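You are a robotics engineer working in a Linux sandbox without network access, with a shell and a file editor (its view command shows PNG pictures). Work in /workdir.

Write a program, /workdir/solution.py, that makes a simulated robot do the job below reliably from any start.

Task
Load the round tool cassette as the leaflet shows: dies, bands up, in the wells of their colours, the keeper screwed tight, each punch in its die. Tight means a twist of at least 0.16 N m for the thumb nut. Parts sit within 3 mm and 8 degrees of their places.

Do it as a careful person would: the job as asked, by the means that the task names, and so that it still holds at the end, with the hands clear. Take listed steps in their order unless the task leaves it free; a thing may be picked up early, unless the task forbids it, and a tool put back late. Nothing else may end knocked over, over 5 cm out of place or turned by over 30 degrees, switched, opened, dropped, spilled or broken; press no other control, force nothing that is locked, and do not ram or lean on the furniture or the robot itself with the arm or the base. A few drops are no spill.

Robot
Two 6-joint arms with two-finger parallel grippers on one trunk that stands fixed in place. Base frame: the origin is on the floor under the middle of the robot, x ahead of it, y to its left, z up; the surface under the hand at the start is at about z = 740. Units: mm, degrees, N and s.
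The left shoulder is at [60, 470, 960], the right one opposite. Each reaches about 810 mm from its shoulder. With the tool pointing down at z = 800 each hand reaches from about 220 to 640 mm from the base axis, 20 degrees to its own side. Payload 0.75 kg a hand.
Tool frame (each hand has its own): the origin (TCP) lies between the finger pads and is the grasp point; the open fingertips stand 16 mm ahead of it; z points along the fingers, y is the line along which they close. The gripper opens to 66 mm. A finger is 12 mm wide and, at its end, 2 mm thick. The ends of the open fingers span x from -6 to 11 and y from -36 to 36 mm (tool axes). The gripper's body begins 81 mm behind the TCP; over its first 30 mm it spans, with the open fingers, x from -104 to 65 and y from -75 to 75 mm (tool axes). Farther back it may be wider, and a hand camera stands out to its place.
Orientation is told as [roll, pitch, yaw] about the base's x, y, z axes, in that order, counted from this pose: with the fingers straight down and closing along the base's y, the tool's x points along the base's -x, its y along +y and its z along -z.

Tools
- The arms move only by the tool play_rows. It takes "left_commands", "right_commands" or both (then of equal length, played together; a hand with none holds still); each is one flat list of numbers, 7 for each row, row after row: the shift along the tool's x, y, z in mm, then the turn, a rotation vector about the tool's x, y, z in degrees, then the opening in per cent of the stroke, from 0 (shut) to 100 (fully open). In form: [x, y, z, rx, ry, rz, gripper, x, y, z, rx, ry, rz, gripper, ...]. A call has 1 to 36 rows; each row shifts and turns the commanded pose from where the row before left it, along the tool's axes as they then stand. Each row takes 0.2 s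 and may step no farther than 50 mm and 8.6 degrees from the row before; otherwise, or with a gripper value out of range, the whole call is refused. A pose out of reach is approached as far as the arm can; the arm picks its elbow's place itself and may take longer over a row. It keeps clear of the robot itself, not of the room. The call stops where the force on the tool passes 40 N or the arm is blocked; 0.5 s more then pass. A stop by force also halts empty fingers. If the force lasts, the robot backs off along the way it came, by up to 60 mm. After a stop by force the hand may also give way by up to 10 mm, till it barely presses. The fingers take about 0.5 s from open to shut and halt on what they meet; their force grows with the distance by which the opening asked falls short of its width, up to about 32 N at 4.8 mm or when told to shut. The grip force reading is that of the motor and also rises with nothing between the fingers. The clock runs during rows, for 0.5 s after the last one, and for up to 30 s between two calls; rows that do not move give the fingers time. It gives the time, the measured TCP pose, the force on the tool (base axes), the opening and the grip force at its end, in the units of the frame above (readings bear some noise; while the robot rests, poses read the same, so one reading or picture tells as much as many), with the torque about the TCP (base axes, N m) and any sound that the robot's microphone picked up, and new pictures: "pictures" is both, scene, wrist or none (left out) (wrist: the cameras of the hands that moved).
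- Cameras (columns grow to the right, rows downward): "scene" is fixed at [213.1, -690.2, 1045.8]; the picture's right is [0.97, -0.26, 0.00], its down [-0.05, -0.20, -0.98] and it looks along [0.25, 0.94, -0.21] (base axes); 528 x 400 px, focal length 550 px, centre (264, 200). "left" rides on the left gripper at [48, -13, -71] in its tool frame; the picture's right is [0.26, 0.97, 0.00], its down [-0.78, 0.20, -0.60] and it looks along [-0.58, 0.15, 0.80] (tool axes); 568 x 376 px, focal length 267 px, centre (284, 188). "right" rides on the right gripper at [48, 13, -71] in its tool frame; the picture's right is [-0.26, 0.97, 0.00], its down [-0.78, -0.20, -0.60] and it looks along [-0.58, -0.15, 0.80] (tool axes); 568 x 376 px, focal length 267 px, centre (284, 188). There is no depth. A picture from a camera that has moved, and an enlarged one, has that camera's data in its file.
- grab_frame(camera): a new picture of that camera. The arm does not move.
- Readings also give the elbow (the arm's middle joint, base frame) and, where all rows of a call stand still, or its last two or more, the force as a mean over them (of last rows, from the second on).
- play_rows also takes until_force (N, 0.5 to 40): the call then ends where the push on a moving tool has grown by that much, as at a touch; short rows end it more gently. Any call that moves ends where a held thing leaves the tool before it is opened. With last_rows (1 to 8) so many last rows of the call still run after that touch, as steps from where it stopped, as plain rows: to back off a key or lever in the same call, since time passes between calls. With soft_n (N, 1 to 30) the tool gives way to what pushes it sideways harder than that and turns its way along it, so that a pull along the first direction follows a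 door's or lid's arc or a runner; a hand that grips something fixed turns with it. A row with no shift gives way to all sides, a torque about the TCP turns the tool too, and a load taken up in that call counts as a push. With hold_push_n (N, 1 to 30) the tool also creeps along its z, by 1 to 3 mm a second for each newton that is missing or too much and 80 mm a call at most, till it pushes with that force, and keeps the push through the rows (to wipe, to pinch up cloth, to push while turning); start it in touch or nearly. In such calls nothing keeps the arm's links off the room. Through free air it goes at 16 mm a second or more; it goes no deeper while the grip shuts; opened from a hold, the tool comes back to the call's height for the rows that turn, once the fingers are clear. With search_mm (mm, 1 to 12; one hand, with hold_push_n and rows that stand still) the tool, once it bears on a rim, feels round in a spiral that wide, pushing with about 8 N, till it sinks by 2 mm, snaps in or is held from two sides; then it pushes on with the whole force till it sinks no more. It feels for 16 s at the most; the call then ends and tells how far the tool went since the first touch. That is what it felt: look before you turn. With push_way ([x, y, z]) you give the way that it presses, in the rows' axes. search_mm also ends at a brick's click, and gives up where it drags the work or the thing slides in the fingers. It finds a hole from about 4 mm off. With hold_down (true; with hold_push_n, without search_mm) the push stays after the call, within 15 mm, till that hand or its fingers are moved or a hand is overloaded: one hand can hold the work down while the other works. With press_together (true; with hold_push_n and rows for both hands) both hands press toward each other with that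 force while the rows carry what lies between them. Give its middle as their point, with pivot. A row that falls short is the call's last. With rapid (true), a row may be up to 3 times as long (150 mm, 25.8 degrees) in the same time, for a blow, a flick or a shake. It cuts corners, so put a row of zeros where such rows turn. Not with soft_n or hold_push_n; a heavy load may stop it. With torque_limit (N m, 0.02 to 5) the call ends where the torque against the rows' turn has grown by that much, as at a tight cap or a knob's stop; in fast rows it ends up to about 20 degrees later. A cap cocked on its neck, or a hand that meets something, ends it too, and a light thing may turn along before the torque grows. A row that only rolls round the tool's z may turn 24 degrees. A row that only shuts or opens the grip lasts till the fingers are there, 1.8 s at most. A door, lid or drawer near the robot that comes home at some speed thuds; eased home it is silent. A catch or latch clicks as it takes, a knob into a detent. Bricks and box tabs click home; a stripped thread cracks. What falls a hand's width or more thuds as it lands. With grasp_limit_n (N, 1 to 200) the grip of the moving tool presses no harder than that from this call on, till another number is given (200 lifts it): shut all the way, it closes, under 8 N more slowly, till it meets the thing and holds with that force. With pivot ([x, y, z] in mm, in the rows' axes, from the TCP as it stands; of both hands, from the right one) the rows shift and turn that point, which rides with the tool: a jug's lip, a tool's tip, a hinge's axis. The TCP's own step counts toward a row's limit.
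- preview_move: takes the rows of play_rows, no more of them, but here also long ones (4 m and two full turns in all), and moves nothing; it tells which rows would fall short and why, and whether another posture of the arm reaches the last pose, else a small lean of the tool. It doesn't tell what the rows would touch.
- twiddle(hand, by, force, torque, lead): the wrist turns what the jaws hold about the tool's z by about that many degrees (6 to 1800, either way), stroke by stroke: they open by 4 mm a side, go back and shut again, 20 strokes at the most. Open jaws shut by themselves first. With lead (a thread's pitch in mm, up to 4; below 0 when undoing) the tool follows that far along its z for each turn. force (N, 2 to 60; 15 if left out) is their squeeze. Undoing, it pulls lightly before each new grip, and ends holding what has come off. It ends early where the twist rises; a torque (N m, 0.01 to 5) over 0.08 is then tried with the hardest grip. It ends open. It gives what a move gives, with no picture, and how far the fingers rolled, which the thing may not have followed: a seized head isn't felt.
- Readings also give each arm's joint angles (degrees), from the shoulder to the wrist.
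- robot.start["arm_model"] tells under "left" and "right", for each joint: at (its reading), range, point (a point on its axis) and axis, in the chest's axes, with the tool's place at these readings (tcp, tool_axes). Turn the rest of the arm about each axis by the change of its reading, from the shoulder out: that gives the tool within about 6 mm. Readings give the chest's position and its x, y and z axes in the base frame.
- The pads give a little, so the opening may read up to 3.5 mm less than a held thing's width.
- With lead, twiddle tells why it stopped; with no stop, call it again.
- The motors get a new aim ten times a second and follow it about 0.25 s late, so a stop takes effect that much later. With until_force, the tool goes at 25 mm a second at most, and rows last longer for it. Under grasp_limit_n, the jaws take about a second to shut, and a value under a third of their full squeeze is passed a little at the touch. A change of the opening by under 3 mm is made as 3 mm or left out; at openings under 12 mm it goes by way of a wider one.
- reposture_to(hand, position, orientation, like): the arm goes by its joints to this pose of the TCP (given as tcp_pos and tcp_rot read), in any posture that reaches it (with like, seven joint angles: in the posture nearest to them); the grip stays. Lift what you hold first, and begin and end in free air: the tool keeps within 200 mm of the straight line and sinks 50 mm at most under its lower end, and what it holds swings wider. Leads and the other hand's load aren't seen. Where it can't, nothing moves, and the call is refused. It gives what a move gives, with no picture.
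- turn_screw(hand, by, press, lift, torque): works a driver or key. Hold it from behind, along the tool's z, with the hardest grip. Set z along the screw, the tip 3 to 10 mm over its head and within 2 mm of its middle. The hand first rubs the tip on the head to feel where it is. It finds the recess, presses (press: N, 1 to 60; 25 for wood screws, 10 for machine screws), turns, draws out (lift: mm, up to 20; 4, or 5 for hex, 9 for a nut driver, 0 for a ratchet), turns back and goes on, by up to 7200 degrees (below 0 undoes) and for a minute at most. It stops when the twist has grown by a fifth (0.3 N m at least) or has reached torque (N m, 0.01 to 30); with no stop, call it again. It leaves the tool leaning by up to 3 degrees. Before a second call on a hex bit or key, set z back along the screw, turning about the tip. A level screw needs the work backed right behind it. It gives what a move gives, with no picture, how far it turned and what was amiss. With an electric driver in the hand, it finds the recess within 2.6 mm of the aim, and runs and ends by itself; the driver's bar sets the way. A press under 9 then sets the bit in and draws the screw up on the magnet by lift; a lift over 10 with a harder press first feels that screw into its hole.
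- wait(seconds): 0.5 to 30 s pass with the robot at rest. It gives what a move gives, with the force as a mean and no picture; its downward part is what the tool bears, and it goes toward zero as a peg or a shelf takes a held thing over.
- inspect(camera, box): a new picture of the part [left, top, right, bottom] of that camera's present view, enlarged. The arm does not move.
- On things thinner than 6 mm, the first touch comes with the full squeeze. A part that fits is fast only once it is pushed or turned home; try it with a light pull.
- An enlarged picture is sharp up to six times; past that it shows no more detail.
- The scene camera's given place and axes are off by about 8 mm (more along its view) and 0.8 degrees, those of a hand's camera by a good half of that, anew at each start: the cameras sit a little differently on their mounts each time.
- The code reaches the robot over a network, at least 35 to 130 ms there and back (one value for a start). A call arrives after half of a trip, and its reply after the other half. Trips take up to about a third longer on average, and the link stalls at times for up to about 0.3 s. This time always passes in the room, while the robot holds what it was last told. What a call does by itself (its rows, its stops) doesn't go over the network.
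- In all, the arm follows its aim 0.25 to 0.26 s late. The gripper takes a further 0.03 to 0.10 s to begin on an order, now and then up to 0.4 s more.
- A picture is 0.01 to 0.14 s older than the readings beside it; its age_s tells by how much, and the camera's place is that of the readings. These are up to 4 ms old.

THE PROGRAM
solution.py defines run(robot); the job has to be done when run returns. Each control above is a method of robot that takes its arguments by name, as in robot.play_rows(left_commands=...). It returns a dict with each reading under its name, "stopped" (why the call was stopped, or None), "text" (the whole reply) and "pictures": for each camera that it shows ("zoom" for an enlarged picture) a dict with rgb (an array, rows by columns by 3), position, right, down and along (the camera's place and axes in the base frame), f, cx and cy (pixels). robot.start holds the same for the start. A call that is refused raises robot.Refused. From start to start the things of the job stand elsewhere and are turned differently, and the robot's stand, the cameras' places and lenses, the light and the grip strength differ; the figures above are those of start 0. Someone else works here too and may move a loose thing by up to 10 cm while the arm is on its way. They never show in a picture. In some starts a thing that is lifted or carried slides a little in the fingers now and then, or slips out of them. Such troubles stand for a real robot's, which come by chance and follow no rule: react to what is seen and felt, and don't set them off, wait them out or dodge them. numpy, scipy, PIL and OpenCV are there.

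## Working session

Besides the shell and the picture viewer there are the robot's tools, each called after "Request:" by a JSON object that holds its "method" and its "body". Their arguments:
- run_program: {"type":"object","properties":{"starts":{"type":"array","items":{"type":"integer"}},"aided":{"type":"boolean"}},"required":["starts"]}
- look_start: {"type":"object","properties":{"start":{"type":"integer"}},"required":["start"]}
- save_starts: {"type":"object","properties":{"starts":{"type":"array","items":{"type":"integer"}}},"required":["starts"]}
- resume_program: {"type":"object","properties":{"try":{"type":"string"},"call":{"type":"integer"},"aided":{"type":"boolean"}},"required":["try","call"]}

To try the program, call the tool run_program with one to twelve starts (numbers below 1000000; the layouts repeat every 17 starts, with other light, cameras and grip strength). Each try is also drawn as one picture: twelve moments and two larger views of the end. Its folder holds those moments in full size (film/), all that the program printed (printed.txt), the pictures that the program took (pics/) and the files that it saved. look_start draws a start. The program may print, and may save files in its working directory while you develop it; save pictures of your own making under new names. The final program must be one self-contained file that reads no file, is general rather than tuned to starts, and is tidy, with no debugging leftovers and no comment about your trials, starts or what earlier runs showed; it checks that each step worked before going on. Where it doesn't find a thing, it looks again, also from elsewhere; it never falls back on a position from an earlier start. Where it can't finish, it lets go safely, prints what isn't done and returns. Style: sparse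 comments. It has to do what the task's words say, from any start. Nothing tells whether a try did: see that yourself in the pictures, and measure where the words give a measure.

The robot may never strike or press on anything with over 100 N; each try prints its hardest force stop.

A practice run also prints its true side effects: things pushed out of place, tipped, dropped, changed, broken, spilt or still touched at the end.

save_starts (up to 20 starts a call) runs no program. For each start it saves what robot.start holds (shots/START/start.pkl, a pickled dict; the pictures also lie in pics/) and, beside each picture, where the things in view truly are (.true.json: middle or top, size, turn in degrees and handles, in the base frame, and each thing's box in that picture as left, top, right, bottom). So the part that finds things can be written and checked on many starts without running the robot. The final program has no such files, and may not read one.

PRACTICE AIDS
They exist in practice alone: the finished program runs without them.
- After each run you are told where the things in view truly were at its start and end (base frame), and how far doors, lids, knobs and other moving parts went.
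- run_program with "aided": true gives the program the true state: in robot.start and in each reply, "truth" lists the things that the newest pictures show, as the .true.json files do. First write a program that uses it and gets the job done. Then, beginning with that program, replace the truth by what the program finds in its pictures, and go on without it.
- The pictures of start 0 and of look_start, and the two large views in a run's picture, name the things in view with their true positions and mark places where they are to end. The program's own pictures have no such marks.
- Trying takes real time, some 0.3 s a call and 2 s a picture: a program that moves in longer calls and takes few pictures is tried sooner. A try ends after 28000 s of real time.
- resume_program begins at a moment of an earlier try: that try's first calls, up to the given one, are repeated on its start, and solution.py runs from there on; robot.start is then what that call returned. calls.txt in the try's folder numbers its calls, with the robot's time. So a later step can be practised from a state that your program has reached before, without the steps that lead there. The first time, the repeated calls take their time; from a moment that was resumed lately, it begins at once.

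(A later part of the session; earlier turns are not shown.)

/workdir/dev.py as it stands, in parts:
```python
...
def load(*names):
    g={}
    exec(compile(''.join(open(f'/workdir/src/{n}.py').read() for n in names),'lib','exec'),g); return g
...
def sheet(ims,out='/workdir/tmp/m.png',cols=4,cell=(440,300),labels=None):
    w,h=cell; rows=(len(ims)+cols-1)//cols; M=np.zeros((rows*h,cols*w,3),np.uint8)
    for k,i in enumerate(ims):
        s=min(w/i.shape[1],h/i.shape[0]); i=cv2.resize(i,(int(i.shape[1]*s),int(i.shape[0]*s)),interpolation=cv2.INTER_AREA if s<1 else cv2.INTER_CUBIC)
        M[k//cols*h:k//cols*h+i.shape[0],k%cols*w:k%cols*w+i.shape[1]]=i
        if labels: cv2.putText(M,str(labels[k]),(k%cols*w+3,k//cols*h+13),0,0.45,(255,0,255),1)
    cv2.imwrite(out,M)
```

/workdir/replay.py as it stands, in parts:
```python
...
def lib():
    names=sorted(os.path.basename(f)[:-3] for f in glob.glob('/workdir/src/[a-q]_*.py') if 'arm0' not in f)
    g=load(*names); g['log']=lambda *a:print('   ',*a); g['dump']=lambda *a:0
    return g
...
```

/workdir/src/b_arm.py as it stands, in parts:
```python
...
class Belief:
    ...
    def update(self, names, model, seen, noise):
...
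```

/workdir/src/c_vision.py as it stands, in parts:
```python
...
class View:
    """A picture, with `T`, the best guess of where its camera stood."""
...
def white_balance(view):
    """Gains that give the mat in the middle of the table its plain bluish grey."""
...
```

```bash
cd /workdir && cat src/e_world.py src/f_bench.py src/g_find.py
```

```text
# ---------------------------------------------------------------- the table

TABLE = 740.0
PAD = np.array([3.0, 0.0, 10.0])


class Part:
    """A thing on the table or in a hand. Its frame stands on its foot, with z along its axis."""

    # radius, height, height and width of the grip, height of its foot in the cassette, of its mouth
    SIZES = {'base': (60.0, 58.0, 52.0, 8.0, 0.0, 0.0), 'die': (17.0, 26.0, 22.0, 34.0, 6.0, 18.0),
             'keeper': (49.0, 17.0, 14.5, 26.0, 32.0, 46.0), 'nut': (15.0, 16.0, 11.0, 30.0, 49.0, 58.0),
             'punch': (9.0, 62.0, 48.0, 18.0, 16.0, 32.0), 'stand': (78.0, 24.0, 0.0, 0.0, 0.0, 0.0)}

    def __init__(self, belief, kind, shape, colour=None):
        self.belief, self.kind, self.shape, self.colour = belief, kind, shape, colour
        self.name = f'{colour} {kind}' if colour else kind
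        self.radius, self.height, self.hold, self.width, self.seat_z, self.mouth_z = self.SIZES[kind]
        self.period = {'base': 360.0, 'keeper': 120.0, 'stand': 180.0}.get(kind, 60.0 if colour == 'yellow' else 0.0)
        self.pad = PAD - (2 * EX if kind == 'nut' else 0)
        self.relay_cost = 6.0 if kind == 'punch' else 2.5
        self.pitch, self.turn, self.state = 0, 0.0, 'lost'

    def grip_height(self, pitch):
        return self.hold if pitch == 0 or self.kind == 'punch' else self.height / 2

    def rest(self, pitch):
        """How the part lies on the table: upright (0), on its side (90) or on its head (180)."""
        lift = {0: 0.0, 90: self.radius, 180: self.height}[abs(pitch)]
        return pose(rot(EY * pitch), lift * EZ)

    def model(self, place):
        return pose(rot(EZ * place[3]), place[:3]) @ self.rest(self.pitch)

    @property
    def T(self):
        return self.model(self.belief[self.name])

    @property
    def middle(self):
        return apply(self.T, self.height / 2 * EZ)

    def put(self, at, yaw, pitch, sigma, turn_sigma=60.0):
        self.pitch, self.state = pitch, 'loose'
        self.belief.reset(self.name, [at[0], at[1], TABLE, yaw], [sigma, sigma, 1.0, turn_sigma])

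    def blocks(self, T=None):
        """Rounded boxes that cover it: x, y, yaw, half length, half width, radius, top."""
        T = self.T if T is None else T
        if self.kind == 'stand':
            return [(T[0, 3], T[1, 3], bearing(T[:3, 0]), 73.0, 28.0, 2.0, T[2, 3] + self.height)]
        if abs(T[2, 2]) < 0.5:
            x, y, z = apply(T, self.height / 2 * EZ)
            return [(x, y, bearing(T[:3, 2]), self.height / 2, self.radius, 0.0, z + self.radius)]
        ends = [(r, apply(T, [(x, y, low - 0.8), (x, y, high + 0.8)])) for x, y, r, low, high, _ in self.shape.solids]
        return [(*end[0, :2], 0.0, 0.0, 0.0, r, end[:, 2].max()) for r, end in ends]

    def skin(self):
        return np.array([r * heading(a) + z * EZ for _, _, r, low, high, _ in self.shape.solids
                         for z in (low, high) for a in np.arange(0, 360, 360 // int(4 + r / 2))])


def hand_skin(gap):
    """Points all over the underside of the hand, in the tool frame."""
    points = []
    for corners in finger_corners(gap):
        corners = np.concatenate([corners, (corners[:, :2] + corners[:, 2:]) / 2], axis=1)
        for low, high, n in zip(corners, corners[1:], (4, 2, 2, 1)):
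            points += [low + (high - low) * k / n for k in range(n)]
    for back, front, side, z in ((-25, 22, 77, -78), (35, 62, 27, -69), (35, 65, 27, -92), (-106, -40, 27, -93),
                                 (-108, -106, 27, -148)):
        x, y = np.meshgrid(np.linspace(back, front, 2 + (front - back) // 25), np.linspace(-side, side, side // 7 + 1))
        points.append(np.c_[x.ravel(), y.ravel(), np.full(x.size, z)])
    return np.vstack(points)


def clearance(poses, points, blocks, wall):
    """For each pose and point, the distance to the table, the blocks and the leaning leaflet."""
    X = (points @ np.swapaxes(poses[..., :3, :3], -1, -2) + poses[..., None, :3, 3]).astype(np.float32)
    x, y, z = X[..., 0], X[..., 1], X[..., 2]
    gap = np.minimum(z - TABLE, 0.9 * (wall + 0.45 * (z - TABLE) - x))
    low, high = X.reshape(-1, 3).min(0) - 30, X.reshape(-1, 3).max(0) + 30
    for bx, by, yaw, length, width, radius, top in blocks:
        span = length + width + radius
        if top < low[2] or bx + span < low[0] or bx - span > high[0] or by + span < low[1] or by - span > high[1]:
            continue
        c, s = np.float32(heading(yaw)[:2])
        dx, dy = x - np.float32(bx), y - np.float32(by)
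        along, across = np.abs(c * dx + s * dy) - np.float32(length), np.abs(c * dy - s * dx) - np.float32(width)
        aside = np.hypot(np.maximum(along, 0), np.maximum(across, 0)) - np.float32(radius + 2.5)
        gap = np.minimum(gap, np.maximum(aside, z - np.float32(top)))
    return gap


def grip_pose(at, yaw, lean):
    R = hand_axes(yaw, lean)
    return pose(R, at - R @ PAD)


def above(T, height):
    """A pose higher up, and so far back that a leaning hand still sees where it is going."""
    z = T[..., :3, 2]
    lean = np.arcsin(np.clip(-T[..., 2, 0], -1, 1))
    T = np.array(T)
    T[..., :3, 3] += height * (EZ - unit(z * (1, 1, 0)) * np.tan(np.maximum(lean - 0.25, 0))[..., None])
    return T


# ---------------------------------------------------------------- seeing and moving

class Bench:
    """The two arms, the parts, and the ways to look at them and to move among them."""

    def __init__(self, robot):
        self.robot, self.belief = robot, Belief()
        self.arms = [Arm(robot, side, self.belief) for side in ('left', 'right')]
        part = lambda *args: Part(self.belief, *args)
        self.base, self.stand = part('base', base_shape()), part('stand', stand_shape())
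        self.keeper, self.nut = part('keeper', keeper_shape()), part('nut', nut_shape())
        self.dies = {c: part('die', die_shape(c), c) for c in WELLS}
        self.punches = {c: part('punch', punch_shape(c), c) for c in ('yellow', 'red', 'blue')}
        self.parts = [self.base, self.stand, *self.dies.values(), self.keeper, self.nut, *self.punches.values()]

    def seat(self, part, turn=None):
        """The part's place in the frame of the base."""
        at = WELL_RING * heading(WELLS[part.colour]) if part.colour else np.zeros(3)
        return pose(rot(EZ * (part.turn if turn is None else turn)), at + part.seat_z * EZ)

    def where(self, part):
        return self.base.T @ self.seat(part) if part.state == 'seated' else part.T

    def shape_of(self, part):
        """The base is seen together with what sits in it."""
        if part is not self.base:
            return part.shape
        shape = base_shape()
        for p in self.parts:
            if p.state == 'seated':
                shape.add(keeper_shape(holes=False) if p is self.keeper else p.shape, self.seat(p))
        return shape

    def blocks(self, *without):
        return [block for part in self.parts if part.state in ('loose', 'seated') and part not in without
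                for block in part.blocks(self.where(part))]

    def wall(self):
        """The leaflet stands behind all parts."""
        return max([570.0] + [p.middle[0] + p.radius + 5 for p in self.parts if p.state == 'loose' and p is not self.stand])

    def sight(self, view, part):
        """Tell the view which known things may hide this part."""
        arm = view.arm
        others = [p for p in self.parts if p is not part
                  and (p.state == 'loose' or (p.state == 'seated' and part is not self.base))]
        view.blockers = [(inv(arm.eye()), finger) for finger in finger_hulls(arm.gap)]
        view.blockers += [(inv(view.T) @ self.where(p), p.shape) for p in others]
        if arm.load and arm.load is not part:
            view.blockers.append((inv(arm.eye()) @ arm.grasp, arm.load.shape))
        return view

    def find_camera(self, arm, view):
        """Where the camera sits on the hand, from how it sees the fingers."""
        model = lambda errors: inv(arm.eye(errors))
        prior, cov = self.belief.predict([arm.side], model)
        reach = 3 * math.sqrt(cov[0, 0] + cov[1, 1]) + 1
        C, info, score = locate(view, fingers_shape(arm.gap), prior, cov, reach, 4 * cov + 0.03 * np.eye(6))
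        if score > 0.4:
            self.belief.update([arm.side], model, C, noise_of(info, C))
        log('camera', arm.side, round(score, 2), self.belief[arm.side][6:12])

    def in_camera(self, arm, part):
        model = lambda errors, place: inv(arm.tool(errors=errors) @ arm.eye(errors)) @ part.model(place)
        return [arm.side, part.name], model

    def match(self, view, part, reach):
        """Fit the part near where it is expected: its pose, the information and the score of the fit."""
        names, model = self.in_camera(view.arm, part)
        prior, cov = self.belief.predict(names, model)
        shape, freedom = self.shape_of(part), 4 * cov + np.diag(np.square([5, 5, 3, 0.7, 0.7, 4]))
        C, info, score = locate(self.sight(view, part), shape, prior, cov, reach, freedom)
        if part.period and not part.pitch and part.kind != 'punch' and cov[5, 5] > 25 ** 2:
            C = spin(view, shape, C, part.period)
            C, info, score = refine(view, shape, C, C, freedom, 0.8)
            self.belief.x[self.belief.slots[part.name][3]] += untwist(inv(prior) @ C)[5]
        return C, info, score

    def accept(self, view, part, C, info, score):
        """Tell the filter about a good fit. A part that has moved must not upset what is known of the arm."""
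        names, model = self.in_camera(view.arm, part)
        prior, cov = self.belief.predict(names, model)
        miss, odd = untwist(inv(C) @ prior), surprise(prior, cov, C, info)
        log('fit', part.name, part.pitch, round(score, 2), 'miss', miss, 'surprise', round(odd, 1)); dump(view, self.shape_of(part), C)
        if score < 0.42:
            return False
        if odd > 4.5:
            self.belief.loosen(part.name, [norm(miss[:3]), norm(miss[:3]), 0, norm(miss[3:])])
            odd = surprise(*self.belief.predict(names, model), C, info)
        if odd > 9:
            return False
        self.belief.update(names, model, C, noise_of(info, C) * max(1, odd / 3.5) ** 2)
        return True

    def observe(self, arm, part, slack=5.0):
        """Look closely at the part where it should be. Gives the view if it is there."""
        cov = self.belief.predict(*self.in_camera(arm, part))[1]
        reach = min(3 * math.sqrt(np.linalg.eigvalsh(cov[:3, :3])[-1]) + slack, 45.0)
        view = arm.look(part.middle, math.hypot(part.radius, part.height / 2) + reach)
        return arm.own(view) if self.accept(view, part, *self.match(view, part, reach)) else None

    def weigh_up(self, arm):
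        """Measure how the held part sits in the fingers."""
        part = arm.load
        middle, size = apply(arm.tool() @ arm.grasp, part.height / 2 * EZ), math.hypot(part.radius, part.height / 2)
        view = self.sight(arm.look(middle, size + 7), part)
        prior = inv(arm.eye()) @ arm.grasp
        about = pose(arm.grasp[:3, :3].T, apply(inv(arm.grasp), part.pad))
        ways = np.array([untwist(about @ twist(0.01 * way) @ inv(about)) / 0.01 for way in np.diag([3, 0.6, 3, 1, 6, 1])])
        cov = ways.T @ ways + np.diag([0, 0, 0, 0, 0, 4.0])
        C, info, score = locate(view, part.shape, prior, cov, 6.0, cov)
        if score < 0.55:
            tilted = [prior @ about @ pose(rot(EY * a)) @ inv(about) for a in range(-32, 33, 8)]
            fits = [refine(view, part.shape, T, T, 9 * cov, 2.0) for T in (slide(view, part.shape, T, 10)[0] for T in tilted)]
            C, info, score = max(fits + [(C, info, score + 0.04)], key=lambda fit: fit[2])
        log('held', part.name, round(score, 2), untwist(inv(prior) @ C), 'gap', arm.gap); dump(view, part.shape, C)
        if score < 0.42:
            raise Blocked(f'the {part.name} is not seen in the hand')
        arm.grasp = arm.eye() @ C

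    def find_flats(self, arm):
        """Measure how the hexagon tip of the held punch is turned."""
        view = self.sight(arm.look(apply(arm.tool() @ arm.grasp, 8 * EZ), 17), arm.load)
        shape = hexagon_tip_shape()
        C = spin(view, shape, inv(arm.eye()) @ arm.grasp, 60)
        C, _, score = refine(view, shape, C, C, np.diag(np.square([0.4, 0.4, 0.6, 0.05, 0.05, 6])), 0.8)
        turn = untwist(inv(inv(arm.eye()) @ arm.grasp) @ C)[5]
        log('flats', round(score, 2), round(turn, 1), untwist(inv(inv(arm.eye()) @ arm.grasp) @ C)); dump(view, shape, C)
        if score > 0.3:
            arm.grasp = arm.grasp @ pose(rot(EZ * wrap(turn, 60)))

    def use(self, arm):
        for other in self.arms:
            if other is not arm:
                self.park(other)

    def park(self, arm):
        home = pose(hand_axes(-25 * arm.sign, 0), (270, 440 * arm.sign, 1090))
        if norm((arm.tool() - home)[:3, 3]) > 50:
            self.travel(arm, home)

    def travel(self, arm, goal):
        """Rise clear, swing over by the joints and come down to the goal."""
        skin = np.vstack([hand_skin(arm.gap), apply(arm.grasp, arm.load.skin())]) if arm.load else hand_skin(arm.gap)
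        blocks, wall, now, best = self.blocks(), self.wall(), arm.tool(), None
        for level in (0, 80, 110, 150, 200, 260):
            ends = []
            for T in (now, goal):
                rise = max(TABLE + level - T[2, 3], 0)
                inward = unit((arm.chain.shoulder - T[:3, 3]) * (1, 1, 0))
                tops = [shifted(T, rise * EZ + k * rise * inward) for k in (0, 0.15, 0.4, 0.8)]
                ends.append(next((top for top in tops if arm.joints(top)[2] > min(22, arm.joints(T)[2] - 0.1)), tops[-1]))
            path = arm.sweep(np.array([arm.q] + [arm.joints(T) for T in (*ends, goal)]))
            poses = np.array([now] + [arm.tool(q) for q in path])
            gaps = clearance(poses, skin, blocks, wall).min(1)
            wanted = [gap - 3 + 0.2 * np.linalg.norm(poses[:, :3, 3] - T[:3, 3], axis=1)
                      for gap, T in ((gaps[0], now), (gaps[-1], goal))]
            room = (gaps - np.minimum(np.minimum(*wanted), 22)).min()
            if best is None or room > best[0]:
                best = room, path
            if room >= 0:
                break
        log('travel', arm.side, goal[:3, 3], 'level', level, 'room', round(best[0], 1), 'rows', len(best[1]))
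        arm.follow(best[1], rest=2)


# ---------------------------------------------------------------- finding the parts

class Finder:
    """Looks over the table for the parts whose places are not known."""

    def __init__(self, bench):
        self.bench = bench

    def lost(self):
        return [part for part in self.bench.parts if part.state == 'lost']

    def ways(self, part):
        """The ways in which the part may lie: (yaw, pitch)."""
        if part.kind in ('base', 'stand'):
            return [(yaw, 0) for yaw in range(0, int(part.period), 10)]
        if part.kind == 'keeper':
            return [(yaw, 0) for yaw in range(0, 120, 15)]
        return [(0, 0), (0, 180)] + [(yaw, 90) for yaw in range(0, 360, 12)]

    def cues(self, view, part):
        """Pixels at which the part may show, the point of the part that they would be, and how nearly."""
        if part.kind == 'keeper':
            x, y = np.meshgrid(np.arange(200, 700, 50.0), np.arange(-400, 480, 50.0))
            uv = view.project(np.c_[x.ravel(), y.ravel(), np.full(x.size, TABLE)])
            return [(pixel, np.zeros(3), 30) for pixel in uv[view.inside(uv, -10)]]
        if part.kind == 'base':
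            return [(pixel, WELL_RING * heading(angle) + BASE_TOP * EZ, 24)
                    for colour, angle in WELLS.items() for pixel in view.patches(colour)]
        height, reach = {'die': (19, 22), 'punch': (52, 14), 'nut': (13, 12), 'stand': (18, 40)}[part.kind]
        return [(pixel, height * EZ, reach) for pixel in view.patches(part.colour or 'brass')]

    def free(self, part, at):
        others = [p for p in self.bench.parts if p.state == 'loose' and p is not part]
        return (170 < at[0] < 720 and -450 < at[1] < 520
                and all(clearance(np.eye(4), at[None] * (1, 1, 0) + TABLE * EZ, [b[:6] + (2 * TABLE,) for b in p.blocks()], 1e4) > -1
                        for p in others))

    def guesses(self, view, part, cues, shape, ways):
        """How well the part matches at each cue in each way: (score, place, yaw, pitch), the best first."""
        found = []
        for pixel, point, reach in cues:
            for yaw, pitch in ways:
                T = pose(rot(EZ * yaw), TABLE * EZ) @ part.rest(pitch)
                level = apply(T, point)
                T = shifted(T, view.on_level(pixel, level[2]) - level)
                if self.free(part, apply(T, point * EZ)):
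                    C, score = slide(view, shape, inv(view.T) @ T, reach)
                    middle = apply(T, point)
                    at = T[:3, 3] + view.on_level(view.pixel(apply(C, point)), middle[2]) - middle
                    found.append((score, at, yaw, pitch))
        return sorted(found, key=lambda guess: -guess[0])

    def confirm(self, arm, part, cue, at):
        """Take a close picture of a likely place and fit the part in each way that it may lie."""
        bench, (_, point, reach) = self.bench, cue
        view = arm.look(at, part.radius + part.height * (0.9 if part.kind == 'punch' else 0.4) + 10)
        guesses = self.guesses(view, part, [(view.project(at), point, reach)], bench.shape_of(part), self.ways(part))
        tried = [g for pitch in (0, 90, 180) for g in [g for g in guesses if g[3] == pitch][:2] if g[0] > 0.6 * guesses[0][0]]
        fits = []
        for _, place, yaw, pitch in tried:
            part.put(place, yaw, pitch, 20.0, 10.0 if pitch == 90 or not part.colour else 60.0)
            fit = bench.match(view, part, 5.0)
            fits.append((fit[2] - 0.04 * (pitch != 0), fit, bench.belief[part.name], pitch))
        if fits:
            score, fit, place, pitch = max(fits, key=lambda fit: fit[0])
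            log('confirm', part.name, [(round(f[0], 2), f[3]) for f in fits], place)
            part.put(place, place[3], pitch, 20.0, 15.0)
            if score > 0.48 and bench.accept(view, part, *fit):
                return
            dump(view, bench.shape_of(part), fit[0])
        part.state = 'lost'

    def scan(self, view):
        bench, arm = self.bench, view.arm
        for part in self.lost():
            view = arm.own(view)
            shape, ways = bench.shape_of(part), self.ways(part)
            if part is bench.keeper:
                shape, ways = keeper_shape(holes=False), ways[:1]
            cues = [cue for cue in self.cues(view, part) if self.free(part, view.on_level(cue[0], TABLE + cue[1][2]))]
            ranked = [(*best[0], cue) for cue in cues for best in [self.guesses(view, part, [cue], shape, ways)] if best]
            ranked = sorted(ranked, key=lambda guess: -guess[0])
            log('scan', part.name, len(cues), [(round(g[0], 2), *np.round(g[1][:2]).astype(int).tolist(), g[3]) for g in ranked[:3]])
            for score, place, yaw, pitch, cue in ranked[:2]:
                if score > 0.33 and part.state == 'lost':
                    self.confirm(arm, part, cue, apply(pose(rot(EZ * yaw), place) @ pose(part.rest(pitch)[:3, :3]), cue[1]))

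    def survey(self, near=None):
        """Look from one place after another, first around `near`, till all is found."""
        left, right = self.bench.arms
        views = []
        if near is not None:
            arm = min(self.bench.arms, key=lambda a: norm(a.chain.shoulder - near))
            views += [(arm, near[0] - back, near[1], lean) for back, lean in ((70, 15), (130, 10), (40, 25))]
        for shift in (0, 110, -110):
            rows = [(250 + abs(shift) / 3, 0), (380 - abs(shift) / 3, 5), (470, 15 + abs(shift) / 10)]
            views += [(left, x, 220 + shift, lean) for x, lean in rows] + [(right, x, -130 - shift, lean) for x, lean in rows[::-1]]
        for arm, x, y, lean in views:
            if not self.lost():
                return
            poses = [pose(hand_axes(0, lean + more), (np.clip(x, 230, 500), y, TABLE + 210)) for more in (0, 10, 20, 30)]
            T = next((T for T in poses if arm.reaches(T)), None)
            if T is not None:
                self.bench.use(arm)
                arm.opening = arm.STROKE
                self.bench.travel(arm, T)
                self.scan(arm.look())
```

```bash
cd /workdir && cat src/g_plan.py src/h_job.py src/rec.py exp.py
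```

```text
# ---------------------------------------------------------------- choosing grips

LEANS, YAWS = np.arange(-40, 61, 5), np.arange(-180, 180, 10)
HAND_AXES = np.array([[hand_axes(yaw, lean) for yaw in YAWS] for lean in LEANS])


class Planner:
    """Finds the hand and grip that bring a part to its seat, by way of the table if need be."""

    def __init__(self, bench):
        self.bench = bench

    def strain(self, arm, poses, gap, blocks, rise):
        """How awkward it is to come down to each pose; infinite where it can't be done."""
        flat = poses.reshape(-1, 4, 4)
        cost = np.full(len(flat), np.inf)
        ok = arm.reaches(flat) & arm.reaches(above(flat, rise))
        if ok.any():
            T, skin = flat[ok], hand_skin(gap)
            lever = np.linalg.norm((skin - PAD)[:, ::2], axis=1) + 5
            way = np.array([T, shifted(T, 18 * EZ), above(T, 25), above(T, rise)])
            room = (clearance(way, skin, blocks, self.bench.wall()) / lever).min(axis=(0, 2))
            q, lean = arm.joints(T), np.degrees(np.arcsin(np.clip(-T[:, 2, 0], -1, 1)))
            terms = [lean / 28, np.minimum(lean, 0) / 25, np.maximum(48 - q[:, 2], 0) / 14, q[:, 3] / 55,
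                     np.maximum(32 - q[:, 4], 0) / 10, q[:, 5] / 130, np.maximum(0.2 - room, 0) / 0.09]
            cost[ok] = np.where(room > 0.05, np.square(terms).sum(0), np.inf)
        return cost.reshape(poses.shape[:-2])

    def grips(self, part, T):
        """Tool poses for every lean and yaw on the part at T, and which of them hold it squarely."""
        pitch = round(math.degrees(math.acos(np.clip(T[2, 2], -1, 1))) / 90) * 90
        axes, square = HAND_AXES, np.ones(len(YAWS), bool)
        if pitch == 90:
            axes, square = rot(EZ * bearing(T[:3, 2])) @ HAND_AXES, YAWS % 180 == 0
        poses = np.zeros(axes.shape[:2] + (4, 4))
        poses[..., :3, :3], poses[..., 3, 3] = axes, 1
        poses[..., :3, 3] = apply(T, part.grip_height(pitch) * EZ) - axes @ part.pad
        # the lean that the hand would have if the part stood upright
        slant = wrap(LEANS[:, None] + pitch * np.where(YAWS == 0, 1, -1))
        return poses, np.tile(square, (len(LEANS), 1)), slant.astype(int)

    def table(self, arm, part, T, blocks, spare):
        poses, usable, slant = self.grips(part, T)
        cost = np.full(usable.shape, np.inf)
        cost[usable] = self.strain(arm, poses[usable], part.width + spare, blocks, 60)
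        return cost, poses, slant

    def seating(self, arm, part, yaw):
        """The strain of seating the part, for each lean and yaw of a grip on it while it stands at `yaw`."""
        bench = self.bench
        key = arm.side
            T = bench.base.T @ bench.seat(part, 0.0)
            self.known[key] = 1.5 * self.table(arm, part, T, bench.blocks(part), 9)[0]
        cost = self.known[key]
        if part is bench.nut:
            cost = np.where(LEANS[:, None] == 0, cost, np.inf)
        if not part.period:
            return np.tile(cost.min(1, keepdims=True), len(YAWS))
        cost = np.maximum(cost, np.maximum(np.roll(cost, 1, 1), np.roll(cost, -1, 1)) - 1)
        cost = np.min([np.roll(cost, k, 1) for k in range(0, 36, int(part.period) // 10)], axis=0)
        if part.kind == 'punch':
            return np.tile(cost.max(1, keepdims=True), len(YAWS))
        if yaw is None:
            return np.tile(cost.min(1, keepdims=True), len(YAWS))
        return np.roll(cost, -round((bearing(bench.base.T[:3, 0]) - yaw) / 10), 1)

    def spots(self, part):
        """Free places on the table that suit both hands, the best first."""
        x, y = np.meshgrid(np.arange(270, 481, 15.0), np.arange(-150, 301, 15.0))
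        points = np.c_[x.ravel(), y.ravel(), np.full(x.size, TABLE + 200)]
        blocks = [block[:6] + (2 * TABLE,) for block in self.bench.blocks(part)]
        free = clearance(np.eye(4), points, blocks, 1e4) - part.radius
        far = [np.linalg.norm(points[:, :2] - arm.chain.shoulder[:2], axis=1) for arm in self.bench.arms]
        spots = []
        for weight in (1.0, 0.15, 0.0):
            cost = (np.maximum(far[0] - 530, 0) + weight * np.maximum(far[1] - 530, 0)) / 40 + np.maximum(85 - free, 0) / 15
            cost += np.linalg.norm(points[:, :2] - (340, 30), axis=1) / 400
            for spot in spots:
                cost[np.linalg.norm(points[:, :2] - spot, axis=1) < 50] = np.inf
            spots.append(points[np.where(free > 22, cost, np.inf).argmin(), :2])
        return spots

    def rests(self, part):
        """Ways to set the part down: its pose, and the tables of both hands for it."""
        if 'rests' not in self.known:
            blocks, rests = self.bench.blocks(part), []
            for n, spot in enumerate(self.spots(part)):
                ways = [(0, 0)]
                if part.pitch == 180 and n == 0:
                    ways += [(90, yaw) for yaw in range(0, 360, 30)]
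                for pitch, yaw in ways:
                    T = pose(rot(EZ * yaw), (*spot, TABLE)) @ part.rest(pitch)
                    rests.append((T, [self.table(arm, part, T, blocks, 16) for arm in self.bench.arms]))
            self.known['rests'] = rests
        return self.known['rests']

    def onward(self, arm, part, slant, yaw, hops):
        """For grips of these slants: the least strain still to come, and the rest (if any) that gives it."""
        seat = self.seating(arm, part, yaw)
        row = (slant - LEANS[0]) // 5
        inside = (row >= 0) & (row < len(LEANS))
        best = np.where(inside, seat[np.where(inside, row, 0), np.arange(len(YAWS))], np.inf)
        choice = np.full(best.shape, -1)
        if hops:
            for n, (T, tables) in enumerate(self.rests(part)):
                if (n, hops) not in self.known:
                    self.known[n, hops] = min((cost + self.onward(other, part, slants, None, hops - 1)[0]).min()
                                              for other, (cost, _, slants) in zip(self.bench.arms, tables))
                cost, _, slants = tables[self.bench.arms.index(arm)]
                down = {s: cost[slants == s].min() for s in np.unique(slants[np.isfinite(cost)])}
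                total = np.vectorize(lambda s: down.get(s, np.inf))(slant) + self.known[n, hops] + part.relay_cost
                best, choice = np.minimum(best, total), np.where(total < best, n, choice)
        return best, choice

    def pick(self, part):
        """The hand, its pose and opening for taking the part, and where to rest it (None: straight to its seat)."""
        self.known, options = {}, []
        yaw = None if part.pitch else bearing(part.T[:3, 0])
        for arm in self.bench.arms:
            for spare, penalty in ((22, 0.0), (11, 1.0)):
                cost, poses, slant = self.table(arm, part, part.T, self.bench.blocks(), spare)
                rest, choice = self.onward(arm, part, slant, yaw, 2)
                total = cost + rest + penalty
                best = np.unravel_index(total.argmin(), total.shape)
                options.append((total[best], arm, poses[best], part.width + spare, choice[best]))
        total, arm, T, opening, choice = min(options, key=lambda option: option[0])
        if not np.isfinite(total):
            raise Blocked(f'no hand can bring the {part.name} to its place')
        log('plan', part.name, arm.side, 'cost', round(total, 1), 'lean', round(math.degrees(math.asin(-T[2, 0]))), 'yaw', round(bearing(np.cross(T[:3, 1], EZ))), 'open', opening, 'rest', None if choice < 0 else self.rests(part)[choice][0][:3, 3])
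        return arm, T, opening, None if choice < 0 else self.rests(part)[choice][0]

    def put(self, arm, places):
        """Of these poses for the held part, the number of the one that strains least; None if none will do."""
        cost = self.strain(arm, np.array(places) @ inv(arm.grasp), arm.load.width + 9, self.bench.blocks(), 45)
        return int(cost.argmin()) if np.isfinite(cost.min()) else None


# ---------------------------------------------------------------- the job

PITCH, TORQUE = 1.25, 0.25


class Job(Bench):
    """Loads the cassette, one part after the other."""

    def __init__(self, robot):
        super().__init__(robot)
        self.planner = Planner(self)

    def use(self, arm):
        for other in self.arms:
            if other is not arm:
                self.park(other)

    def lookout(self, arm, T, target, rise):
        """A pose over T from which the hand's camera has the target well in view."""
        T = above(T, rise)
        back = max(apply(inv(T), target)[0] - 5, 0) / max(math.hypot(T[0, 0], T[1, 0]), 0.5)
        T = shifted(T, min(back, 70) * unit(T[:3, 0] * (1, 1, 0)))
        inward = unit((arm.chain.shoulder - T[:3, 3]) * (1, 1, 0))
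        return next((U for U in (shifted(T, k * inward) for k in range(0, 60, 10)) if arm.reaches(U)), T)

    def pick(self, part):
        """Take the part. Gives the hand, and where to rest the part if it can't go straight to its seat."""
        for _ in range(4):
            arm, T, opening, rest = self.planner.pick(part)
            self.use(arm)
            arm.opening, before = opening, part.T
            self.travel(arm, self.lookout(arm, T, part.middle, 85))
            if not self.observe(arm, part):
                part.state = 'lost'
                raise Blocked(f'the {part.name} is not where it was')
            moved = untwist(inv(before) @ part.T)
            if norm(moved[:3]) < 8 and (norm(moved[3:]) < 8 or not (part.period or part.pitch)):
                break
        turn = lambda: bearing(part.T[:3, 2]) - bearing(before[:3, 2]) if part.pitch == 90 else 0.0
        at = part.grip_height(part.pitch) * EZ
        axes = lambda: rot(EZ * turn()) @ T[:3, :3]
        goal = lambda: pose(axes(), apply(part.T, at) - axes() @ part.pad)
        clear = max(block[6] for block in part.blocks()) - apply(part.T, at)[2] + 18
        arm.line(above(goal(), clear))
        if not self.observe(arm, part, 3.0):
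            part.state = 'lost'
            raise Blocked(f'the {part.name} is not where it was')
        arm.line(goal(), 12)
        log('at grip', apply(goal(), PAD) - apply(arm.tool(), PAD))
        arm.settle(goal(), PAD, 1.5, 3)
        arm.fingers(0.0)
        if abs(arm.gap + 0.7 - part.width) > 3.0:
            arm.fingers(opening)
            arm.line(above(goal(), 60))
            raise Blocked(f'the fingers did not close on the {part.name}')
        grasp = inv(arm.tool()) @ part.T
        square = swing(grasp[:3, 2], unit(grasp[:3, 2] * (1, 0, 1))) @ grasp[:3, :3]
        arm.grasp = pose(square, apply(grasp, at) * (1, 0, 1) - square @ at)
        arm.load, part.state = part, 'held'
        lifted = shifted(arm.tool(), 15 * EZ)
        arm.follow(arm.straight(arm.tool(), lifted, 12)[:-1] + arm.straight(lifted, above(goal(), 45)))
        if not self.weigh_up(arm):
            raise Blocked(f'the {part.name} is not seen in the hand')
        return arm, rest

    def release(self, arm, spare):
        part = arm.load
        arm.relax()
        T = arm.tool() @ arm.grasp
        arm.fingers(part.width + spare)
        arm.load = None
        return T

    def withdraw(self, arm, part, rise=55.0):
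        start = arm.tool()
        lifted = shifted(start, (part.height - part.hold + 14) * EZ)
        arm.follow(arm.straight(start, lifted, 15)[:-1] + arm.straight(lifted, self.lookout(arm, start, self.where(part)[:3, 3], rise)))

    def set_down(self, arm, rest):
        """Stand or lay the held part on the table."""
        part = arm.load
        pitch = round(math.degrees(math.acos(np.clip(rest[2, 2], -1, 1))) / 90) * 90
        places = [rest @ pose(rot(EZ * a)) for a in range(0, 360, 10)]
        n = self.planner.put(arm, places)
        if n is None:
            raise Blocked(f'there is no way to set the {part.name} down')
        goal = lambda: places[n] @ inv(arm.grasp)
        self.travel(arm, above(goal(), 45))
        if not self.weigh_up(arm):
            raise Blocked(f'the {part.name} is not seen in the hand')
        arm.line(shifted(goal(), 8 * EZ), 12)
        arm.line(shifted(goal(), -4 * EZ), 4, learn=False)
        log('down', untwist(inv(places[n]) @ arm.tool() @ arm.grasp))
        T = self.release(arm, 16)
        part.put(T[:3, 3], bearing(T[:3, 2] if pitch == 90 else T[:3, 0]), pitch, 5.0, 4.0)
        self.withdraw(arm, part)
        if not self.observe(arm, part):
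            part.state = 'lost'

    def turns(self, part):
        """The turns about its axis at which the part fits its seat."""
        if part is self.punches['yellow']:
            return self.dies['yellow'].turn + np.arange(0, 360, 60)
        return np.arange(0, 360, part.period or 10)

    def hover(self, arm, goal, height):
        """Come down to `height` over the goal, again if the part's foot ends up to one side."""
        T, foot = shifted(goal, height * EZ), arm.grasp[:3, 3]
        for again in range(4):
            if again:
                arm.line(shifted(T, 14 * EZ), 14, rest=0)
            arm.line(T, 8)
            miss = apply(T, foot) - apply(arm.tool(), foot)
            log('hover', miss, rotvec(T[:3, :3] @ arm.tool()[:3, :3].T))
            if norm(miss[:2]) < 0.7 + 0.15 * again:
                break

    def insert(self, arm):
        part = arm.load
        turns = self.turns(part)
        n = self.planner.put(arm, [self.base.T @ self.seat(part, turn) for turn in turns])
        if n is None:
            raise Blocked(f'the {part.name} does not go in as it is held')
        part.turn = turns[n]
        goal = lambda: self.base.T @ self.seat(part) @ inv(arm.grasp)
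        depth = part.mouth_z - part.seat_z
        left = lambda: apply(inv(self.base.T @ self.seat(part)) @ arm.tool(), arm.grasp[:3, 3])
        target = lambda: apply(self.base.T @ self.seat(part), depth * EZ)
        self.travel(arm, self.lookout(arm, goal(), target(), STUD_TOP - part.seat_z + 22))
        for attempt in range(3):
            seen = self.observe(arm, self.base)
            self.weigh_up(arm)
            arm.line(shifted(goal(), (depth + 17) * EZ))
            self.observe(arm, self.base)
            self.hover(arm, goal(), depth + 3)
            if part is self.nut:
                arm.line(shifted(goal(), (depth - 7) * EZ), 4, learn=False)
                log('nut on', left())
                return
            arm.line(shifted(goal(), -5 * EZ), 5, learn=False)
            log('pushed', left(), arm.reply[arm.side + '_force'])
            if left()[2] < 3:
                break
            self.weigh_up(arm)
            arm.line(shifted(goal(), (depth + 25) * EZ))
        else:
            raise Blocked(f'the {part.name} does not go in')
        self.release(arm, 9)
        part.state = 'seated'
        self.withdraw(arm, part)
        self.observe(arm, self.base)

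    def screw(self, arm):
        """Run the nut down with strokes of the wrist."""
        nut = self.nut
        first, turned = arm.tool(), 0.0
        foot = apply(inv(self.base.T) @ first, arm.grasp[:3, 3])[2]
        for stroke in range(16):
            start, slow = arm.q[5], turned > 1900
            free = arm.roll(160, 7.0 if slow else 23.9, torque_limit=0.12)
            turned += arm.q[5] - start
            log('stroke', stroke, round(turned), free, arm.reply[arm.side + '_torque'], arm.tool()[:3, 3] - first[:3, 3], arm.gap)
            if not free:
                return
            arm.relax()
            arm.fingers(nut.width + 9)
            arm.roll(-160)
            goal = shifted(pose(arm.tool()[:3, :3], first[:3, 3]), -min(turned / 360 * PITCH, foot - nut.seat_z) * EZ)
            miss = (goal - arm.tool())[:3, 3]
            if norm(miss[:2]) > 1.8 or abs(miss[2]) > 2.5:
                arm.line(shifted(goal, EZ))
                log('recentre', miss, (goal - arm.tool())[:3, 3])
            arm.fingers(0.0)

    def install(self, part):
        for _ in range(4):
            arm, rest = self.pick(part)
            if rest is None:
                self.insert(arm)
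                return arm
            self.set_down(arm, rest)


import pickle, time
np.set_printoptions(precision=2, suppress=True, linewidth=200)
LOG = open('log.txt', 'w'); DUMPS = [0]; REC = [None]
def log(*a):
    print(f'[{REC[0].n if REC[0] else 0}]', *a, file=LOG, flush=True)
def dump(view, shape, C):
    im = np.clip(view.rgb, 0, 255).astype(np.uint8)[..., ::-1].copy()
    X = shape.outline(inv(C)[:3, 3])[0]; Y = apply(C, X)
    for u, o in zip(view.pixel(Y), view.open_to(Y)):
        if np.abs(u).max() < 3000: cv2.circle(im, (int((u[0] - .5) * 16), int((u[1] - .5) * 16)), 16, (0, 255, 0) if o else (255, 0, 255), -1, cv2.LINE_AA, 4)
    DUMPS[0] += 1; cv2.imwrite(f'fit_{REC[0].n:03d}_{DUMPS[0]:03d}.jpg', im)
class Recorder:
    def __init__(s, robot):
        s._r = robot; s.start = robot.start; s.Refused = robot.Refused; s.f = open('log.pkl', 'wb'); s.n = 0; REC[0] = s; s.truth = {}
        s.put('start', {}, robot.start)
    def put(s, name, kw, r):
        r = dict(r)
        for t in r.get('truth') or (): s.truth[t['name']] = t
        if r.get('pictures'):
            r['pictures'] = {k: dict(v, rgb=cv2.imencode('.png', np.ascontiguousarray(v['rgb']))[1]) for k, v in r['pictures'].items()}
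        pickle.dump((name, kw, r), s.f); s.f.flush()
    def __getattr__(s, name):
        def call(**kw):
            r = getattr(s._r, name)(**kw); s.n += 1; s.put(name, kw, r); return r
        return call
def truth_name(p, T):
    for n in T:
        if (p.kind in n.split()[-1:] or (p.kind == 'keeper' and 'keeper' in n)) and (not p.colour or p.colour in n): return n
def from_truth(b, robot):
    for p in b.parts:
        n = truth_name(p, robot.truth)
        if n and robot.truth[n]['tilt'] < 10: p.put(robot.truth[n]['centre'], robot.truth[n]['yaw'], 0, 3.0, 3.0)


def save_state(b):
    d = dict(belief=b.belief.__dict__, start={k: v for k, v in b.robot.start.items() if k != 'truth'}, truth=b.robot.truth, n=b.robot.n,
             arms=[{k: (v.name if k == 'load' and v else v) for k, v in a.__dict__.items() if k not in ('robot', 'belief', 'chain', 'reply')} for a in b.arms],
             parts=[{k: v for k, v in p.__dict__.items() if k not in ('belief', 'shape')} for p in b.parts])
    pickle.dump(d, open(f'state_{b.robot.n:03d}.pkl', 'wb')); log('state saved')
def load_state(robot, path):
    d = pickle.load(open(path, 'rb')); now = robot.start; robot.start = d['start']; robot.n = d['n']; robot.truth = d['truth']
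    b = Job(robot); b.belief.__dict__.update(d['belief'])
    for p, s in zip(b.parts, d['parts']): p.__dict__.update({k: s[k] for k in ('pitch', 'turn', 'state')})
    for a, s in zip(b.arms, d['arms']):
        a.__dict__.update(s); a.load = next((p for p in b.parts if p.name == s['load']), None)
    return b
def tell(b, *parts):
    for p in parts:
        t = b.robot.truth[truth_name(p, b.robot.truth)]; T = b.where(p) if p.state != 'lost' else np.eye(4)
        log('TRUTH', p.name, t['centre'], t['yaw'], t['tilt'], t['foot_top_z'], '| believed', p.state, apply(T, p.height / 2 * EZ), round(bearing(T[:3, 0])))
def text(r):
    return ' | '.join(l for l in r['text'].split('\n') if not any(k in l for k in ('chest', 'elbow', 'joint angles', 'joints allow')))


def run(robot):
    robot = Recorder(robot)
    b = load_state(robot, '/workdir/runs/009_start0/state_136.pkl')
    arm = b.arms[0]; arm.note(robot.wait(seconds=0.5))
    b.screw(arm)
    def see():
        robot.inspect(camera='left', box=[180, 40, 400, 240]); log(robot.truth['thumb nut'], robot.truth['cassette base']['yaw'], robot.truth['keeper disc']['yaw'])
    see(); arm.relax()
    for k in range(6):
        arm.roll(arm.chain.inverse(arm.aim)[5] + 2); log('step', arm.q[5], arm.chain.inverse(arm.aim)[5], arm.reply['left_torque']); see()
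    arm.relax(); arm.fingers(40); arm.load = None; b.nut.state = 'seated'; b.withdraw(arm, b.nut); b.belief.loosen('base', [1, 1, 0, 5]); b.observe(arm, b.base); see()
    save_state(b)
    for c in ('red', 'blue'):
        b.install(b.punches[c]); tell(b, b.punches[c], b.base); save_state(b)
    p = b.punches['yellow']
    arm, rest = b.pick(p); save_state(b); tell(b, p)
    for dx in (-30, 0, 40):
        b.travel(arm, shifted(pose(arm.tool()[:3, :3], b.base.T[:3, 3]), [dx * .7, -dx * .7, 150]))
        arm.look(apply(arm.tool() @ arm.grasp, 8 * EZ), 16); tell(b, p)
    b.insert(arm); tell(b, p, b.base)
```

```bash
cd /workdir && cat dev.py fits.py replay.py t10.py t13.py t15.py; ls shots/0 shots/0/pics runs/011_start0
```

```text
import glob, pickle, sys, os, json
import numpy as np, cv2
np.set_printoptions(precision=2, suppress=True, linewidth=200)
def load(*names):
    g={}
    exec(compile(''.join(open(f'/workdir/src/{n}.py').read() for n in names),'lib','exec'),g); return g
def readlog(run):
    out=[]
    with open(glob.glob(f'/workdir/runs/{run}*')[0]+'/log.pkl','rb') as f:
        while True:
            try: n,kw,r=pickle.load(f)
            except Exception: break
            for v in (r.get('pictures') or {}).values(): v['rgb']=cv2.imdecode(v['rgb'],1)
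            out.append((n,kw,r))
    return out
def draw(view,items,scale=2,crop=None):
    im=np.clip(view.rgb,0,255).astype(np.uint8)[...,::-1]
    im=cv2.resize(im,None,fx=scale,fy=scale,interpolation=cv2.INTER_CUBIC); allu=[]
    for shape,C in items:
        X=shape.outline(np.linalg.inv(C)[:3,3])[0]; Y=X@C[:3,:3].T+C[:3,3]; ok=view.open_to(Y) if len(Y) else []
        for u,o in zip(view.pixel(Y),ok):
            cv2.circle(im,(int((u[0]*scale-0.5)*16),int((u[1]*scale-0.5)*16)),14,(0,255,0) if o else (255,0,255),-1,cv2.LINE_AA,4); allu.append(u)
    if crop is not None and allu:
        a=np.array(allu)*scale; x0,y0=np.maximum(a.min(0)-crop,0).astype(int); x1,y1=(a.max(0)+crop).astype(int); c=im[y0:y1,x0:x1]
        if c.size: im=c
    return im
def sheet(ims,out='/workdir/tmp/m.png',cols=4,cell=(440,300),labels=None):
    w,h=cell; rows=(len(ims)+cols-1)//cols; M=np.zeros((rows*h,cols*w,3),np.uint8)
    for k,i in enumerate(ims):
        s=min(w/i.shape[1],h/i.shape[0]); i=cv2.resize(i,(int(i.shape[1]*s),int(i.shape[0]*s)),interpolation=cv2.INTER_AREA if s<1 else cv2.INTER_CUBIC)
        M[k//cols*h:k//cols*h+i.shape[0],k%cols*w:k%cols*w+i.shape[1]]=i
        if labels: cv2.putText(M,str(labels[k]),(k%cols*w+3,k//cols*h+13),0,0.45,(255,0,255),1)
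    cv2.imwrite(out,M)
import sys
from dev import *
d=sorted(glob.glob(f'/workdir/runs/{sys.argv[1]}*'))[0]
lo,hi=(int(sys.argv[2]),int(sys.argv[3])) if len(sys.argv)>3 else (0,9999)
fs=[f for f in sorted(glob.glob(d+'/fit_*.jpg')) if lo<=int(os.path.basename(f).split('_')[1])<=hi]
cols=int(sys.argv[4]) if len(sys.argv)>4 else 6
w=min(1920//cols,640)
sheet([cv2.imread(f) for f in fs],cols=cols,cell=(w,int(w*.8)),labels=[os.path.basename(f)[4:-4] for f in fs])
from dev import *
def lib():
    names=sorted(os.path.basename(f)[:-3] for f in glob.glob('/workdir/src/[a-q]_*.py') if 'arm0' not in f)
    g=load(*names); g['log']=lambda *a:print('   ',*a); g['dump']=lambda *a:0
    return g
class Rb: pass
def restore(g,path):
    d=pickle.load(open(path,'rb')); r=Rb(); r.start=d['start']; r.truth=d['truth']; b=g['Job'](r); b.belief.__dict__.update(d['belief'])
    for p,s in zip(b.parts,d['parts']): p.__dict__.update({k:s[k] for k in ('pitch','turn','state')})
    for a,s in zip(b.arms,d['arms']):
        a.__dict__.update(s); a.load=next((p for p in b.parts if p.name==s['load']),None)
    return b
def view_at(g,b,L,k):
    n,kw,r=L[k]; arm=b.arms[kw['camera']=='right']
    arm.note(next(L[j][2] for j in range(k,-1,-1) if 'left_tcp_pos' in L[j][2]))
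    return arm.own(g['View'](list(r['pictures'].values())[0],arm.gains))
import json,glob,pickle,numpy as np,cv2
from dev import *
def truth(s):
    T={}
    for c in ('scene','left','right'):
        for t in json.load(open(f'shots/{s}/pics/000_{c}.true.json'))['things']: T.setdefault(t['name'] if 'carbide' not in t['name'] else t['name']+str(t['centre']),t)
    return T
if __name__=='__main__':
  ims=[]
  for s in range(17):
    T=truth(s); im=np.full((560,900,3),255,np.uint8)
    P=lambda x,y:(int(470-y),int(720-x))
    st=pickle.load(open(f'shots/{s}/start.pkl','rb'))
    for sd,col in (('left',(0,160,0)),('right',(200,0,200))):
        sh=np.array(st['arm_model'][sd]['point'][1])+st['chest position']
        cv2.circle(im,P(sh[0],sh[1]),590,col,1)
    for n,t in T.items():
        x,y,z=t['centre']; col=(0,0,255) if 'red' in n else (0,200,230) if 'yellow' in n else (255,0,0) if 'blue' in n else (0,100,160) if 'nut' in n else (40,40,40) if 'keeper' in n else (150,150,150)
        if 'stand' in n or 'carb' in n or t['tilt']>10 or 'leaf' in n:
            r=cv2.boxPoints(((x,y),(t['size'][0],t['size'][1]),t['yaw'])); cv2.fillPoly(im,[np.array([P(*p) for p in r])],col if t['tilt']>10 else (120,160,200))
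        else: cv2.circle(im,P(x,y),int(t['size'][0]/2),col,-1)
    ims.append(im)
    if s==0: print(list(T))
  sheet(ims,cols=4,cell=(450,280),labels=list(range(17)))
from dev import *
import time
from t10 import truth
g=load('a_geom','b_arm','c_vision','d_parts','e_world','f_bench','g_plan'); globals().update(g)
g['log']=lambda *a:print('   ',*a); g['dump']=lambda *a:0
def tn(p,T):
    for n in T:
        if (p.kind in n.split()[-1:] or (p.kind == 'keeper' and 'keeper' in n)) and (not p.colour or p.colour in n): return n
class Rb: pass
for s in map(int,sys.argv[1:]) if sys.argv[1:] else range(17):
    r=Rb(); r.start=pickle.load(open(f'shots/{s}/start.pkl','rb')); b=Bench(r); T=truth(s); P=Planner(b)
    for p in b.parts:
        n=tn(p,T)
        if n is None: print('missing',p.name); continue
        t=T[n]
        if t['tilt']>10:
            print(t); yaw={5:45,14:60}[s]; p.put(np.array(t['centre'])-31*heading(yaw),yaw,90,1)
        else: p.put(t['centre'],t['yaw'],0,1)
    print('start',s, 'base',b.base.T[:2,3]); t0=time.time()
    for p in [*b.dies.values(),b.keeper,b.nut,*b.punches.values()]:
        if p.state=='lost': continue
        try: P.pick(p)
        except Blocked as e: print('   !!',e)
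        p.state='seated'
    print('   time',round(time.time()-t0,1))
from replay import *
import time
from t10 import truth
g=lib(); globals().update(g)
def tn(p,T):
    for n in T:
        if (p.kind in n.split()[-1:] or (p.kind == 'keeper' and 'keeper' in n)) and (not p.colour or p.colour in n): return n
g['log']=lambda *a:0
for s in map(int,sys.argv[1:]):
  for side in (0,1):
    r=Rb(); r.start=pickle.load(open(f'shots/{s}/start.pkl','rb')); b=Bench(r); F=Finder(b); T=truth(s); arm=b.arms[side]
    view=arm.own(View(r.start['pictures'][arm.side],arm.gains)); out=[]; t0=time.time()
    for part in b.parts:
        shape,ways=b.shape_of(part),F.ways(part)
        if part is b.keeper: shape,ways=keeper_shape(holes=False),ways[:1]
        cues=[cue for cue in F.cues(view,part) if F.free(part,view.on_level(cue[0],TABLE+cue[1][2]))]
        ranked=sorted([best[0] for cue in cues for best in [F.guesses(view,part,[cue],shape,ways)] if best],key=lambda g:-g[0])
        n=tn(part,T); c=np.array(T[n]['centre']) if n else np.zeros(3)
        good=[g_ for g_ in ranked if norm((g_[1]-c)[:2])<55]; bad=[g_ for g_ in ranked if norm((g_[1]-c)[:2])>=55]
        out.append(f"{part.name[:1]+part.kind[:2]} {good[0][0]*100 if good else 0:2.0f}{'' if not good or good[0][3]==0 else '*'}/{bad[0][0]*100 if bad else 0:2.0f}")
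    print(s,side,' '.join(out),round(time.time()-t0,1))
runs/011_start0:
calls.txt
film
film.png
fit_193_001.jpg
fit_197_002.jpg
fit_199_003.jpg
fit_203_004.jpg
fit_205_005.jpg
fit_206_006.jpg
fit_208_007.jpg
fit_216_008.jpg
fit_219_009.jpg
fit_221_010.jpg
fit_225_011.jpg
fit_227_012.jpg
fit_228_013.jpg
fit_230_014.jpg
fit_240_015.jpg
fit_243_016.jpg
fit_245_017.jpg
fit_249_018.jpg
fit_257_019.jpg
fit_258_020.jpg
fit_260_021.jpg
fit_268_022.jpg
log.pkl
log.txt
pics
printed.txt
solution.py
state_194.pkl
state_216.pkl
state_240.pkl
state_249.pkl

shots/0:
pics
start.pkl

shots/0/pics:
000_left.json
000_left.png
000_left.true.json
000_right.json
000_right.png
000_right.true.json
000_scene.json
000_scene.png
000_scene.true.json
```

View /workdir/start0/pics/000_left.png

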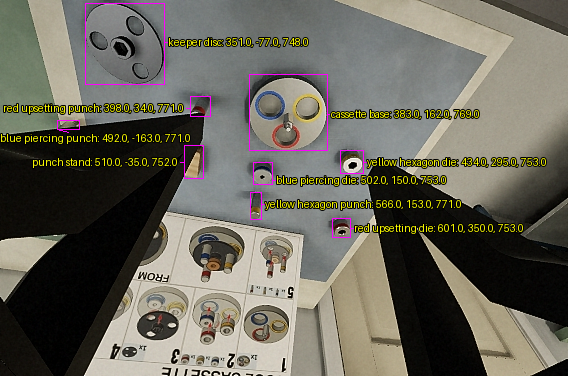

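View /workdir/start0/pics/000_scene.png

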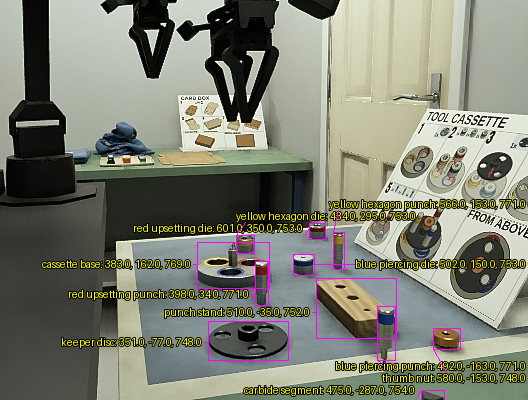

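```bash
cd /workdir && cat > t16.py <<'E'
from replay import *
g=lib(); globals().update(g)
ims=[];lab=[]
for s in range(17):
    st=pickle.load(open(f'shots/{s}/start.pkl','rb'))
    best=None
    for c in ('left','right'):
        for t in json.load(open(f'shots/{s}/pics/000_{c}.true.json'))['things']:
            if t['name']=='punch stand':
                b=t['box']; a=(b[2]-b[0])*(b[3]-b[1])
                if best is None or a>best[0]: best=(a,c,b,t)
    if best:
        v=View(st['pictures'][best[1]]); v=View(st['pictures'][best[1]],white_balance(v)); b=best[2]
        cx,cy=int((b[0]+b[2])/2),int((b[1]+b[3])/2)
        im=np.pad(np.clip(v.rgb,0,255).astype(np.uint8)[...,::-1],((80,80),(100,100),(0,0)))[cy:cy+160,cx:cx+200]
        ims.append(im); lab.append(f"{s} {best[3]['centre'][:2]} {best[3]['yaw']}")
sheet(ims,cols=6,cell=(300,240),labels=lab)
E
python3 t16.py
```

```text
Traceback (most recent call last):
  File "/workdir/t16.py", line 10, in <module>
    b=t['box']; a=(b[2]-b[0])*(b[3]-b[1])
      ~^^^^^^^
KeyError: 'box'
```

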